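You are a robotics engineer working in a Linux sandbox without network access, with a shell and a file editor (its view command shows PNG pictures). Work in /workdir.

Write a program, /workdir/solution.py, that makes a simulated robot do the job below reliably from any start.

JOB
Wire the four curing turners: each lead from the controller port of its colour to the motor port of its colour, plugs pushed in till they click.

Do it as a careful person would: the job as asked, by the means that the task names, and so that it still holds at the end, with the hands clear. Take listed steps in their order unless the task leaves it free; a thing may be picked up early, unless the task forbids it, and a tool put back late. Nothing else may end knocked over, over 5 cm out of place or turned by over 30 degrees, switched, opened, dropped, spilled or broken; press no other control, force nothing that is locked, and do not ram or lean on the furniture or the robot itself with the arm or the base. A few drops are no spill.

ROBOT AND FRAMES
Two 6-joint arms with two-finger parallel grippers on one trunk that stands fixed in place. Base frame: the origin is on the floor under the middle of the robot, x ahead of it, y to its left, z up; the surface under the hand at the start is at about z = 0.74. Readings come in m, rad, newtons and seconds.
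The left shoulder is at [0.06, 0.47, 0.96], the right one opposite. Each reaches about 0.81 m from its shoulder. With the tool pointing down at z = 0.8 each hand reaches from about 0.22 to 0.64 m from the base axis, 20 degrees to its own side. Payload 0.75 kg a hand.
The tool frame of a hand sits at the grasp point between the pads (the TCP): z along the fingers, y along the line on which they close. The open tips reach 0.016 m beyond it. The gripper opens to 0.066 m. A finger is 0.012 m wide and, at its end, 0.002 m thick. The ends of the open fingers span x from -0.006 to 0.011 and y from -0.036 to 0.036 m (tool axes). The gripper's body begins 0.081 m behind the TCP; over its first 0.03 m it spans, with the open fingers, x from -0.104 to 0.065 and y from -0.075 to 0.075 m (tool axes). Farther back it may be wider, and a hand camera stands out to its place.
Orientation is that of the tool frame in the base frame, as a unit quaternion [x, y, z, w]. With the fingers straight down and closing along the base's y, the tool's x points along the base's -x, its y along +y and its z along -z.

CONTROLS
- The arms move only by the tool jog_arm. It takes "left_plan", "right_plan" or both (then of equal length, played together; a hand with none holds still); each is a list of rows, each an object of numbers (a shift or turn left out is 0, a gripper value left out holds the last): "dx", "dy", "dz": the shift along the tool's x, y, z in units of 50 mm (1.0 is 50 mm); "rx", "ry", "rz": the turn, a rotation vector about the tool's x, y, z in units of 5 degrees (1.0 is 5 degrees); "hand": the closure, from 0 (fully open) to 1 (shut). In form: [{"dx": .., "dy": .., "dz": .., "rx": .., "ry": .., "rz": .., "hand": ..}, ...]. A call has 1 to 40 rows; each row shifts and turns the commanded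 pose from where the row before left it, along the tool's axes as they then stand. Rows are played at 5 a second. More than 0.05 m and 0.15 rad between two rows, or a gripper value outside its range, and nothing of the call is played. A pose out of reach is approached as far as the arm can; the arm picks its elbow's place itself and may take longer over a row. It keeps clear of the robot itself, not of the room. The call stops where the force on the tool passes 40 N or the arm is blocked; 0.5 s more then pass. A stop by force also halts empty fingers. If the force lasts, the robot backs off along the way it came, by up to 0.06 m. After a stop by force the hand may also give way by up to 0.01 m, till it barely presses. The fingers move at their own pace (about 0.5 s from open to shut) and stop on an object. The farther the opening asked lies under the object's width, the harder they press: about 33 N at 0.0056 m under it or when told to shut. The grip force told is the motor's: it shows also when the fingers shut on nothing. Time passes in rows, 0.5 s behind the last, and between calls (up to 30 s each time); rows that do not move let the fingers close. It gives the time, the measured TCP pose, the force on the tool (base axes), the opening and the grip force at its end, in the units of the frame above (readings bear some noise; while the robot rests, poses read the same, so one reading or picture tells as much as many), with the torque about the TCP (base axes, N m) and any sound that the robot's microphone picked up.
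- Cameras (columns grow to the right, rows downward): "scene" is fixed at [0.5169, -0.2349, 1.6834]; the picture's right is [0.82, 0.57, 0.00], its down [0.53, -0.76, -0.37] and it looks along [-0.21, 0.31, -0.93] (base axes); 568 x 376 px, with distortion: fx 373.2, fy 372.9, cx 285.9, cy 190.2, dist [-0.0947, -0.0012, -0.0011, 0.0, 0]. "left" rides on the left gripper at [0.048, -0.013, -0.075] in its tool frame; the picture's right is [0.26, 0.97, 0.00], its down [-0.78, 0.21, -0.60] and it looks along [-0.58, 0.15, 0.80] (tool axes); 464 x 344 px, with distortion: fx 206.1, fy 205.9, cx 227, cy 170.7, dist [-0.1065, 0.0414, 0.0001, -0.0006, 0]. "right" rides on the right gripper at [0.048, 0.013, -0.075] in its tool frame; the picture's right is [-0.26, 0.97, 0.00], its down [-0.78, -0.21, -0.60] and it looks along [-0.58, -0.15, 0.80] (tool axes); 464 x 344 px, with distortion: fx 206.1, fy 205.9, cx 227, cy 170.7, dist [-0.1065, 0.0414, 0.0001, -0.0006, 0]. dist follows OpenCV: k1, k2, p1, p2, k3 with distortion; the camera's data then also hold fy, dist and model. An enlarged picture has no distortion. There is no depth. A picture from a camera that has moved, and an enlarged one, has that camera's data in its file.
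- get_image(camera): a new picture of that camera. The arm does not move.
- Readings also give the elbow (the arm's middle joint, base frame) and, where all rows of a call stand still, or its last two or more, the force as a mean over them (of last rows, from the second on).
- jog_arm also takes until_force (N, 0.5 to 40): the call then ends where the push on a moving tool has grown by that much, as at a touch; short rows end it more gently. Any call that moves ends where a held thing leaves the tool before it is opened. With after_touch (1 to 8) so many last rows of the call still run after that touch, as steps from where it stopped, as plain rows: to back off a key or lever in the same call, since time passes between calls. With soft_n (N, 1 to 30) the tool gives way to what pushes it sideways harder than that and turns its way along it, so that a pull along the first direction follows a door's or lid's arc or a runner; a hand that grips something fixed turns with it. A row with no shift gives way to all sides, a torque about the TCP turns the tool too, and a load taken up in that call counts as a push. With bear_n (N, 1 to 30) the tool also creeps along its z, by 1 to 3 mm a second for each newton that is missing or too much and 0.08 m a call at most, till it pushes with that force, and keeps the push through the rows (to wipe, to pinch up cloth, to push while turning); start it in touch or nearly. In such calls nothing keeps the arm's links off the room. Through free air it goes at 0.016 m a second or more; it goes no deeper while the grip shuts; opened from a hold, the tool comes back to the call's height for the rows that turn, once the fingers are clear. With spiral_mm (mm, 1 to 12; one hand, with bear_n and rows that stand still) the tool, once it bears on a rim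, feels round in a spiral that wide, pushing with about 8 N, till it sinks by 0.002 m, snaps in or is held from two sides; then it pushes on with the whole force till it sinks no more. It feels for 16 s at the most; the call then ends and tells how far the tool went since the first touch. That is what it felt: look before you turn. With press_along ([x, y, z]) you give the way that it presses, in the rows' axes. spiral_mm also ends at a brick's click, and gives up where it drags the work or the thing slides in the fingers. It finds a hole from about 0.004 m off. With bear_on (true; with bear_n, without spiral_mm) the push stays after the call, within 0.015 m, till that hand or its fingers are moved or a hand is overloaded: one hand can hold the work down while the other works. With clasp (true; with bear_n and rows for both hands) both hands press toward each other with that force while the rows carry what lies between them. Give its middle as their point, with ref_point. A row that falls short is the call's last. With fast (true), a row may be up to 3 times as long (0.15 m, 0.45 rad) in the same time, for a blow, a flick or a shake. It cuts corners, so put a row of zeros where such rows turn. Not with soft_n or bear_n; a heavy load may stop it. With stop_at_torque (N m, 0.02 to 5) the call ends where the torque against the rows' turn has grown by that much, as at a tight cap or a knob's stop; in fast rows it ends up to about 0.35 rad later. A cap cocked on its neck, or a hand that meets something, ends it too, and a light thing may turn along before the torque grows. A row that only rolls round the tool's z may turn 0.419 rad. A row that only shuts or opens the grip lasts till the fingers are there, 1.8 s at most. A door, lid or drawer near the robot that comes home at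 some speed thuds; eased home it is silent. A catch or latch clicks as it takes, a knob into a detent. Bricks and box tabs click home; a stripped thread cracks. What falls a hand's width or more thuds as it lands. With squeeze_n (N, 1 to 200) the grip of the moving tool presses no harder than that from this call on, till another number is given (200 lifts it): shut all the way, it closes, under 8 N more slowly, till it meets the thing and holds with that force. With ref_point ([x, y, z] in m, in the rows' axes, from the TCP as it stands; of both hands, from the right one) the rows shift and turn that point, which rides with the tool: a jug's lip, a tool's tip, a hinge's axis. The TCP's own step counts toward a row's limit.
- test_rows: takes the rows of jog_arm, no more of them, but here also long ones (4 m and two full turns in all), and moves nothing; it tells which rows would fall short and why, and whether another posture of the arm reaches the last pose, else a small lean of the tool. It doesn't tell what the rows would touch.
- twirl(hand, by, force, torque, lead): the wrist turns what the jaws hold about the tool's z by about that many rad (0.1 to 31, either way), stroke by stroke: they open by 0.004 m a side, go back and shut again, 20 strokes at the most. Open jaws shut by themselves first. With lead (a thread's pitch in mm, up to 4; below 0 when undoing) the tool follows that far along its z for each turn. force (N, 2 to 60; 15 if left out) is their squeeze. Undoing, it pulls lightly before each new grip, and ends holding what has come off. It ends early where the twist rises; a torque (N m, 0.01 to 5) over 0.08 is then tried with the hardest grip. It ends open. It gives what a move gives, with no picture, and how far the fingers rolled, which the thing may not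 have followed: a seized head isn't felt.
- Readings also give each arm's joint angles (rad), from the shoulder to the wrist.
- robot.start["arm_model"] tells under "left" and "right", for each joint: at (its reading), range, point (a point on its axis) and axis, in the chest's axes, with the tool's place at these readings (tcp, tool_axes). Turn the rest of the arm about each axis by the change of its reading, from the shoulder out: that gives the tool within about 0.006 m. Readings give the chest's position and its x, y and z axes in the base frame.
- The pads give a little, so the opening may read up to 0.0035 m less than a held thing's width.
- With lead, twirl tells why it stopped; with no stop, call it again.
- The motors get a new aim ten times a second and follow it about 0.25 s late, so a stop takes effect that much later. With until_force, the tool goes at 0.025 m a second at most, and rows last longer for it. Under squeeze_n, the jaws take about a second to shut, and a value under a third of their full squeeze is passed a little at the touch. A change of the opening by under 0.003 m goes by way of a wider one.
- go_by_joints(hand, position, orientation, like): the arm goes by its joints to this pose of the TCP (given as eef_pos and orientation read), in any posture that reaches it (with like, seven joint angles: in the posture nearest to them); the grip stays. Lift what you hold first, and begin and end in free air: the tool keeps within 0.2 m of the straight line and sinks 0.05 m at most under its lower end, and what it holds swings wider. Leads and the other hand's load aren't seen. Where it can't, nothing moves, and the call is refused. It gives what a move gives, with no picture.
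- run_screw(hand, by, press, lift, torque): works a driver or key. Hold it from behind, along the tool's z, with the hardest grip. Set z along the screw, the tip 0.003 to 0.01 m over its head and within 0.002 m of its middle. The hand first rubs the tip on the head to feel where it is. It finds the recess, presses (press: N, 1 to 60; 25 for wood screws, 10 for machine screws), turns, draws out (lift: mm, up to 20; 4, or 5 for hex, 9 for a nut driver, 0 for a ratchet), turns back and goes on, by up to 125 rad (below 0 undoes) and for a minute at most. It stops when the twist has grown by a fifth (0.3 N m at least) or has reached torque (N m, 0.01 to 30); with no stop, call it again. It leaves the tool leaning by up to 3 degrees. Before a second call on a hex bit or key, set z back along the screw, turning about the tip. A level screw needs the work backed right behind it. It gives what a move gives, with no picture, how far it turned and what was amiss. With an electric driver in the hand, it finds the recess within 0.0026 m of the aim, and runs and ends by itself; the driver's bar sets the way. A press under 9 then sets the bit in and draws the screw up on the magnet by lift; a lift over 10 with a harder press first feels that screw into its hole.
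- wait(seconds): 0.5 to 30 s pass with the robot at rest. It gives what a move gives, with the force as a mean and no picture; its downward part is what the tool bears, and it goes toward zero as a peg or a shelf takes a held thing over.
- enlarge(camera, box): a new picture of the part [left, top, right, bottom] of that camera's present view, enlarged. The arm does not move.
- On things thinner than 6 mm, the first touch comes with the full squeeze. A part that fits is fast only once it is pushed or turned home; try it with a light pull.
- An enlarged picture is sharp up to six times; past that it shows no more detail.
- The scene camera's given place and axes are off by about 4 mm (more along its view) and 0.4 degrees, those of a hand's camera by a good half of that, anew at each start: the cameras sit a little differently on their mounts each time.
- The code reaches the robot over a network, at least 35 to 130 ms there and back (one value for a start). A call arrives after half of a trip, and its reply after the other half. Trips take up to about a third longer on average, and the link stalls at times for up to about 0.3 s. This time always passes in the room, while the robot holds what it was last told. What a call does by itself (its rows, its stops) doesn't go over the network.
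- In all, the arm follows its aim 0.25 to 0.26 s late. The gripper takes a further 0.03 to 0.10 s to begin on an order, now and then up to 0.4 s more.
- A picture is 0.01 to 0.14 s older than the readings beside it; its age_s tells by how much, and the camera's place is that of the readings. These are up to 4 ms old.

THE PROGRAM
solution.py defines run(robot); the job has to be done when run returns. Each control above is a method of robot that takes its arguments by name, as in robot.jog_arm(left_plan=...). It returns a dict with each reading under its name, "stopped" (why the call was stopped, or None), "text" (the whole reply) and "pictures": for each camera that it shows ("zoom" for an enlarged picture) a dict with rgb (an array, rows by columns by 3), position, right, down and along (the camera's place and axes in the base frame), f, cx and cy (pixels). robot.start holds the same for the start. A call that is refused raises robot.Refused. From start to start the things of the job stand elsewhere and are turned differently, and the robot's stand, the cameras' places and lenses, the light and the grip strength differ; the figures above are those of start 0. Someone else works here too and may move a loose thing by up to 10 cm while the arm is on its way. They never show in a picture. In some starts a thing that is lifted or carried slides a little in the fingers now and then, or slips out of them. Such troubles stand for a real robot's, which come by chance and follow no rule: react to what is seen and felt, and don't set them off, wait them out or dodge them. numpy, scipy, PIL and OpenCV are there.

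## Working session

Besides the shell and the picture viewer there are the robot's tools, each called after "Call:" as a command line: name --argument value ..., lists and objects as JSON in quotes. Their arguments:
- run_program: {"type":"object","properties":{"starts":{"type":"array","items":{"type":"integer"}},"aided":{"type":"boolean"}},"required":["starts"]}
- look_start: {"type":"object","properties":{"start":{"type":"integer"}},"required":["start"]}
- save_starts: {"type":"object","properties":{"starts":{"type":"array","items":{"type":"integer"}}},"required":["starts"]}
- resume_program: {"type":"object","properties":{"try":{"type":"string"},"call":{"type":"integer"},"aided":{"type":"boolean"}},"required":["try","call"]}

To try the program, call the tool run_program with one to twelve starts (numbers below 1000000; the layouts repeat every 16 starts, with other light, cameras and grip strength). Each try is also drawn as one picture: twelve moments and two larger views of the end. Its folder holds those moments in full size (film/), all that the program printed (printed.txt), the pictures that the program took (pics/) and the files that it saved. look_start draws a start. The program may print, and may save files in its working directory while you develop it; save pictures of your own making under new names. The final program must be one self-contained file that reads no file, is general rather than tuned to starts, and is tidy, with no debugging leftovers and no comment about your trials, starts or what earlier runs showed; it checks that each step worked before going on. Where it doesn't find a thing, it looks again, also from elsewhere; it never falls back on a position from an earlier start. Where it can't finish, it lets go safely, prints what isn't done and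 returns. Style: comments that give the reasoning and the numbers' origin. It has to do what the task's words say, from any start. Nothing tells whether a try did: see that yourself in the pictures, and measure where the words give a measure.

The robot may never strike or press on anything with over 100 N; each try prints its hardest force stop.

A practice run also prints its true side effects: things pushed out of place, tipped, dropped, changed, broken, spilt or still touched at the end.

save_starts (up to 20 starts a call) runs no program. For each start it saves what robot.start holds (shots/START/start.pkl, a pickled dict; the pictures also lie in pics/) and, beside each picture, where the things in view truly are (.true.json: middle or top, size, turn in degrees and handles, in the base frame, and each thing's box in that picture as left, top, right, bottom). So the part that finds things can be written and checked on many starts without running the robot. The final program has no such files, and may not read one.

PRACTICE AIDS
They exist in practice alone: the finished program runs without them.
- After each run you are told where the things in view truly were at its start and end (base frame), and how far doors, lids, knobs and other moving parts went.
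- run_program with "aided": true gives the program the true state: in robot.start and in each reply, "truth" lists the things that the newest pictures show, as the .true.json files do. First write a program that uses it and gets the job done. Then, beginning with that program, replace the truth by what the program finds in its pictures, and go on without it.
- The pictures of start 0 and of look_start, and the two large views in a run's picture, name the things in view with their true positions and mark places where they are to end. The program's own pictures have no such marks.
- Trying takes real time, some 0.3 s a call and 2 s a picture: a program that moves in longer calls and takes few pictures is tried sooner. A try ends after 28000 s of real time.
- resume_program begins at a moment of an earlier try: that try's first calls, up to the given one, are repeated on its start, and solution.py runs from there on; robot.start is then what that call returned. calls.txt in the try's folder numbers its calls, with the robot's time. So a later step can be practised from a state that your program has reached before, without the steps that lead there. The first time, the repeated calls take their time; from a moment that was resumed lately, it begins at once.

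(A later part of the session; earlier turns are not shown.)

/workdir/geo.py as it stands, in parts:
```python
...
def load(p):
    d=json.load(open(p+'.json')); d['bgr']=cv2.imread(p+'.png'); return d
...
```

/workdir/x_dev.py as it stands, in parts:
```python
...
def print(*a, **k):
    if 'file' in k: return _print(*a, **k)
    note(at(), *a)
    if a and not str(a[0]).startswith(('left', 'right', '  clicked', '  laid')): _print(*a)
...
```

View /workdir/v/a.png

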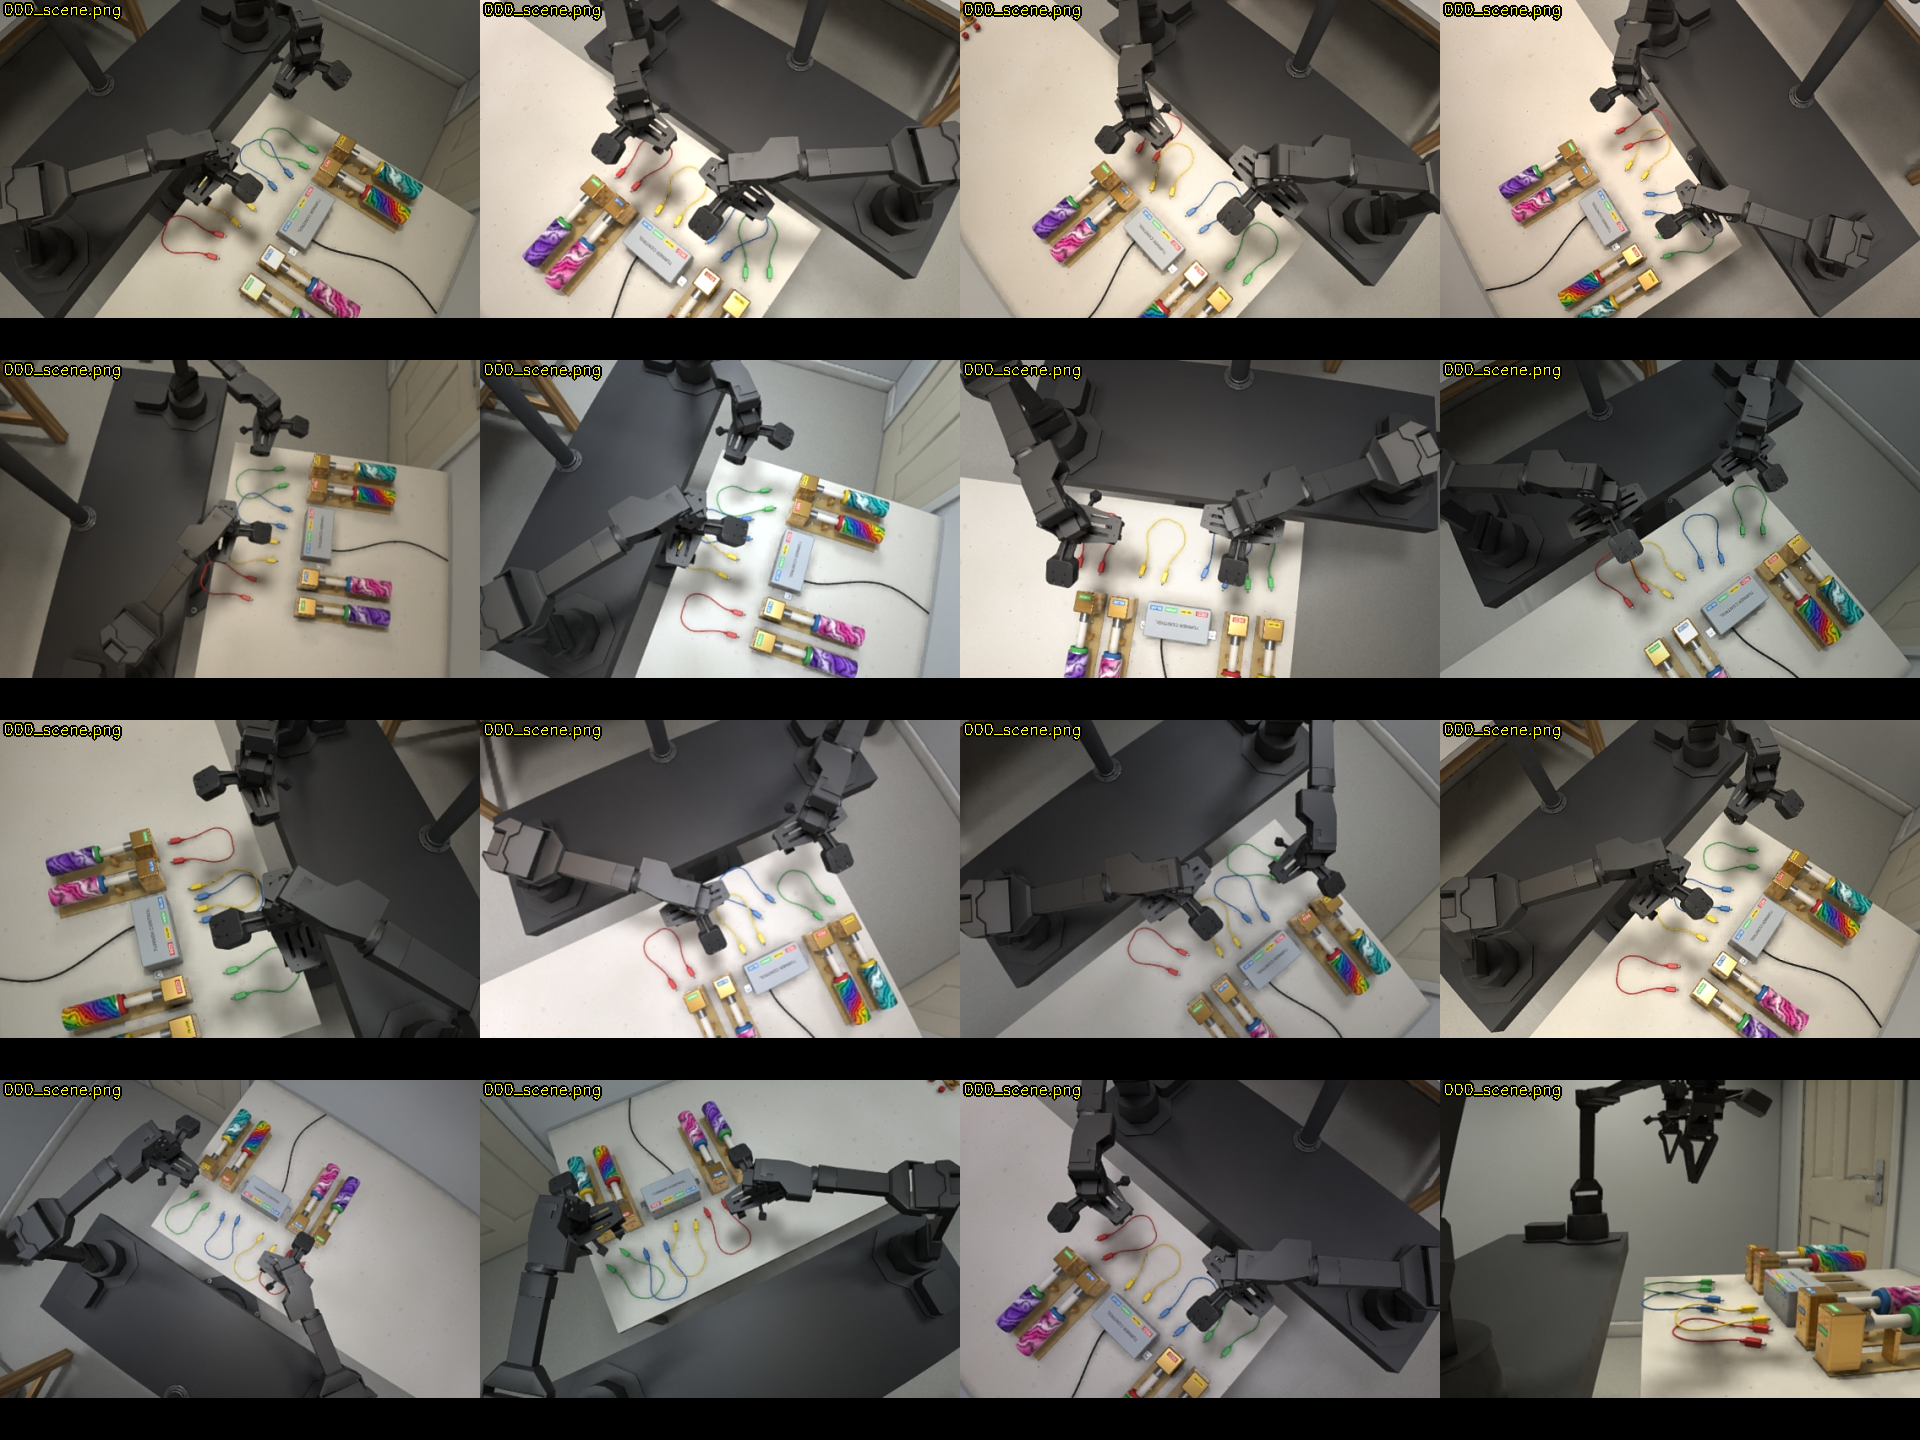

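```bash
cd /workdir && cat off.py && python3 - <<'E'
import pickle,json,glob,numpy as np
s=pickle.load(open('shots/0/start.pkl','rb'))
m=s['arm_model']['right']
print(m.keys() if isinstance(m,dict) else type(m))
for j in m['joints']: print(j)
print({k:v for k,v in m.items() if k!='joints'})
for i in range(16):
    T={}
    for f in glob.glob(f'shots/{i}/pics/*.true.json'):
        for t in json.load(open(f))['things']:
            T[(t['name'],tuple(t['centre']))]=t
    xs=[c[0] for t in T.values() if 'corners' in t for c in t['corners']]
    pl=sorted([(t['centre'][1],t['name'][0],t['centre'][0],t['yaw']+90) for t in T.values() if 'plug' in t['name']],reverse=True)
    print(i,'minx',min(xs),' '.join(f'{c}{x:.2f},{y:+.2f},{h:+.0f}' for y,c,x,h in pl))
E
python3 -c "
import cv2,glob
for f in sorted(glob.glob('/workdir/runs/012_start7/pics/*.png'))[12:18]: print(f,cv2.imread(f).shape)"
```

```text
import pickle,glob,json,sys
def lib(parts=('p1_base.py','p2_vision.py')):
    g={}
    for p in parts: exec(compile(open('/workdir/'+p).read(),p,'exec'),g)
    return g
def pics(run):
    log=pickle.load(open(f'/workdir/runs/{run}/log.pkl','rb'))
    return [(e[1],e[2],list(e[3]['pictures'].values())[0],e[3].get('truth'),e[4] if len(e)>4 else None) for e in log if e[0]=='pic']
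dict_keys(['at', 'range', 'point', 'axis', 'slides', 'tcp', 'tool_axes'])
/workdir/runs/012_start7/pics/018_zoom.png (348, 464, 3)
/workdir/runs/012_start7/pics/019_zoom.png (348, 464, 3)
/workdir/runs/012_start7/pics/020_zoom.png (348, 464, 3)
/workdir/runs/012_start7/pics/025_zoom.png (348, 464, 3)
/workdir/runs/012_start7/pics/026_zoom.png (348, 464, 3)
/workdir/runs/012_start7/pics/029_zoom.png (348, 464, 3)Traceback (most recent call last):
  File "<stdin>", line 5, in <module>
KeyError: 'joints'
```

```bash
cd /workdir && python3 - <<'E'
import pickle,json,glob,numpy as np
s=pickle.load(open('shots/0/start.pkl','rb'))
m=s['arm_model']['right']
for k,v in m.items(): print(k,v)
for i in range(16):
    T={}
    for f in glob.glob(f'shots/{i}/pics/*.true.json'):
        for t in json.load(open(f))['things']:
            T[(t['name'],tuple(t['centre']))]=t
    xs=[c[0] for t in T.values() if 'corners' in t for c in t['corners']]
    pl=sorted([(t['centre'][1],t['name'][0],t['centre'][0],t['yaw']+90) for t in T.values() if 'plug' in t['name']],reverse=True)
    print(i,'minx',min(xs),' '.join(f'{c}{x:.2f},{y:+.2f},{(h+180)%360-180:+.0f}' for y,c,x,h in pl))
E
```

```text
at [0.93323, 0.4194, 0.0, 1.25192, 0.00244, 1.494, 0.92485]
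range [[-3.05433, 3.05433], [-1.81514, 1.22173], [0.0, 0.0], [0.03491, 3.10669], [-3.05433, 3.05433], [-1.8326, 2.19911], [-3.05433, 3.05433]]
point [[0.06, -0.47, -0.0481], [0.06, -0.47, 0.0], [0.06, -0.47, 0.0], [0.1651, -0.3281, 0.2498], [0.2835, -0.1682, 0.2297], [0.3428, -0.0883, 0.2196], [0.3411, -0.0901, 0.1149]]
axis [[0.0, 0.0, 1.0], [-0.8035, 0.5952, 0.0], [0.0, 0.0, 0.0], [-0.8035, 0.5952, 0.0], [0.5922, 0.7995, -0.1004], [-0.8034, 0.5954, 0.0024], [-0.0161, -0.0176, -0.9997]]
slides [False, False, False, False, False, False, False]
tcp [0.3396, -0.0918, 0.02]
tool_axes [[-0.9999, -0.0072, 0.0154], [-0.0075, 0.9998, -0.0175], [-0.0153, -0.0176, -0.9997]]
0 minx 0.238 g0.47,+0.24,+5 g0.48,+0.17,+4 b0.45,+0.12,-16 b0.43,+0.06,-16 y0.41,-0.03,-9 y0.40,-0.10,-9 r0.38,-0.15,+18 r0.41,-0.22,+18
1 minx 0.25 g0.38,+0.30,+35 g0.41,+0.24,+34 b0.41,+0.18,-10 b0.40,+0.11,-11 y0.42,+0.01,+8 y0.43,-0.06,+8 r0.41,-0.16,-1 r0.41,-0.23,-1
2 minx 0.191 g0.40,+0.35,+8 g0.41,+0.28,+8 b0.39,+0.15,-7 b0.38,+0.09,-7 y0.38,-0.00,+30 y0.41,-0.06,+30 r0.34,-0.12,+18 r0.36,-0.19,+18
3 minx 0.215 g0.46,+0.19,-13 g0.44,+0.12,-18 b0.43,+0.04,-31 b0.40,-0.01,-35 y0.38,-0.08,+24 y0.41,-0.14,+24 r0.37,-0.20,-6 r0.37,-0.26,-6
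4 minx 0.208 g0.41,+0.31,+20 g0.43,+0.25,+21 b0.45,+0.16,-9 b0.44,+0.10,-10 y0.42,+0.04,+1 y0.42,-0.03,+1 r0.37,-0.10,-10 r0.36,-0.16,-10
5 minx 0.229 g0.42,+0.14,+28 g0.46,+0.08,+28 b0.40,+0.03,+13 b0.41,-0.04,+14 y0.39,-0.11,-5 y0.38,-0.17,-8 r0.46,-0.27,+2 r0.46,-0.33,+2
6 minx 0.221 g0.37,+0.17,+12 g0.39,+0.10,+6 b0.39,+0.04,-17 b0.37,-0.02,-17 y0.40,-0.13,-10 y0.39,-0.20,-10 r0.40,-0.32,-3 r0.39,-0.39,-3
7 minx 0.222 g0.44,+0.20,-35 g0.40,+0.15,-35 b0.43,+0.04,-21 b0.41,-0.02,-21 y0.40,-0.10,+20 y0.43,-0.16,+20 r0.37,-0.20,+7 r0.38,-0.27,+7
8 minx 0.253 g0.41,+0.23,+2 g0.41,+0.16,+2 b0.43,+0.02,+2 y0.44,-0.02,+0 b0.43,-0.05,+2 y0.44,-0.08,+0 r0.47,-0.17,-5 r0.46,-0.24,-5
9 minx 0.235 g0.46,+0.28,+25 g0.48,+0.22,+25 b0.37,+0.11,+25 b0.40,+0.05,+26 y0.47,+0.03,+2 y0.47,-0.04,+2 r0.47,-0.21,+9 r0.48,-0.27,+9
10 minx 0.226 g0.35,+0.27,+37 g0.39,+0.21,+36 b0.46,+0.11,-3 b0.43,+0.06,+5 y0.47,-0.01,-6 y0.46,-0.07,-9 r0.39,-0.17,+27 r0.42,-0.23,+27
11 minx 0.278 g0.41,+0.31,+34 g0.44,+0.25,+34 b0.42,+0.13,+30 b0.45,+0.08,+29 y0.44,+0.02,+9 y0.45,-0.04,+8 r0.43,-0.16,+33 r0.47,-0.22,+33
12 minx 0.265 g0.43,+0.37,-15 g0.42,+0.31,-15 b0.42,+0.23,+16 b0.44,+0.17,+8 y0.43,+0.06,-4 y0.42,-0.00,-10 r0.45,-0.07,-14 r0.43,-0.13,-15
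13 minx 0.268 g0.43,+0.34,+28 g0.46,+0.29,+28 b0.42,+0.23,-4 b0.42,+0.16,-4 y0.47,+0.11,-22 y0.44,+0.05,-21 r0.47,-0.01,+3 r0.47,-0.07,+3
14 minx 0.279 g0.43,+0.23,+1 g0.43,+0.16,+1 b0.48,+0.09,-7 b0.47,+0.03,-7 y0.47,-0.04,+6 y0.48,-0.11,+3 r0.46,-0.22,-22 r0.43,-0.28,-25
15 minx 0.234 g0.40,+0.26,-4 g0.39,+0.19,-6 b0.40,+0.11,-24 b0.38,+0.05,-22 y0.47,+0.04,+6 y0.47,-0.03,+6 r0.46,-0.07,-28 r0.43,-0.13,-28
```

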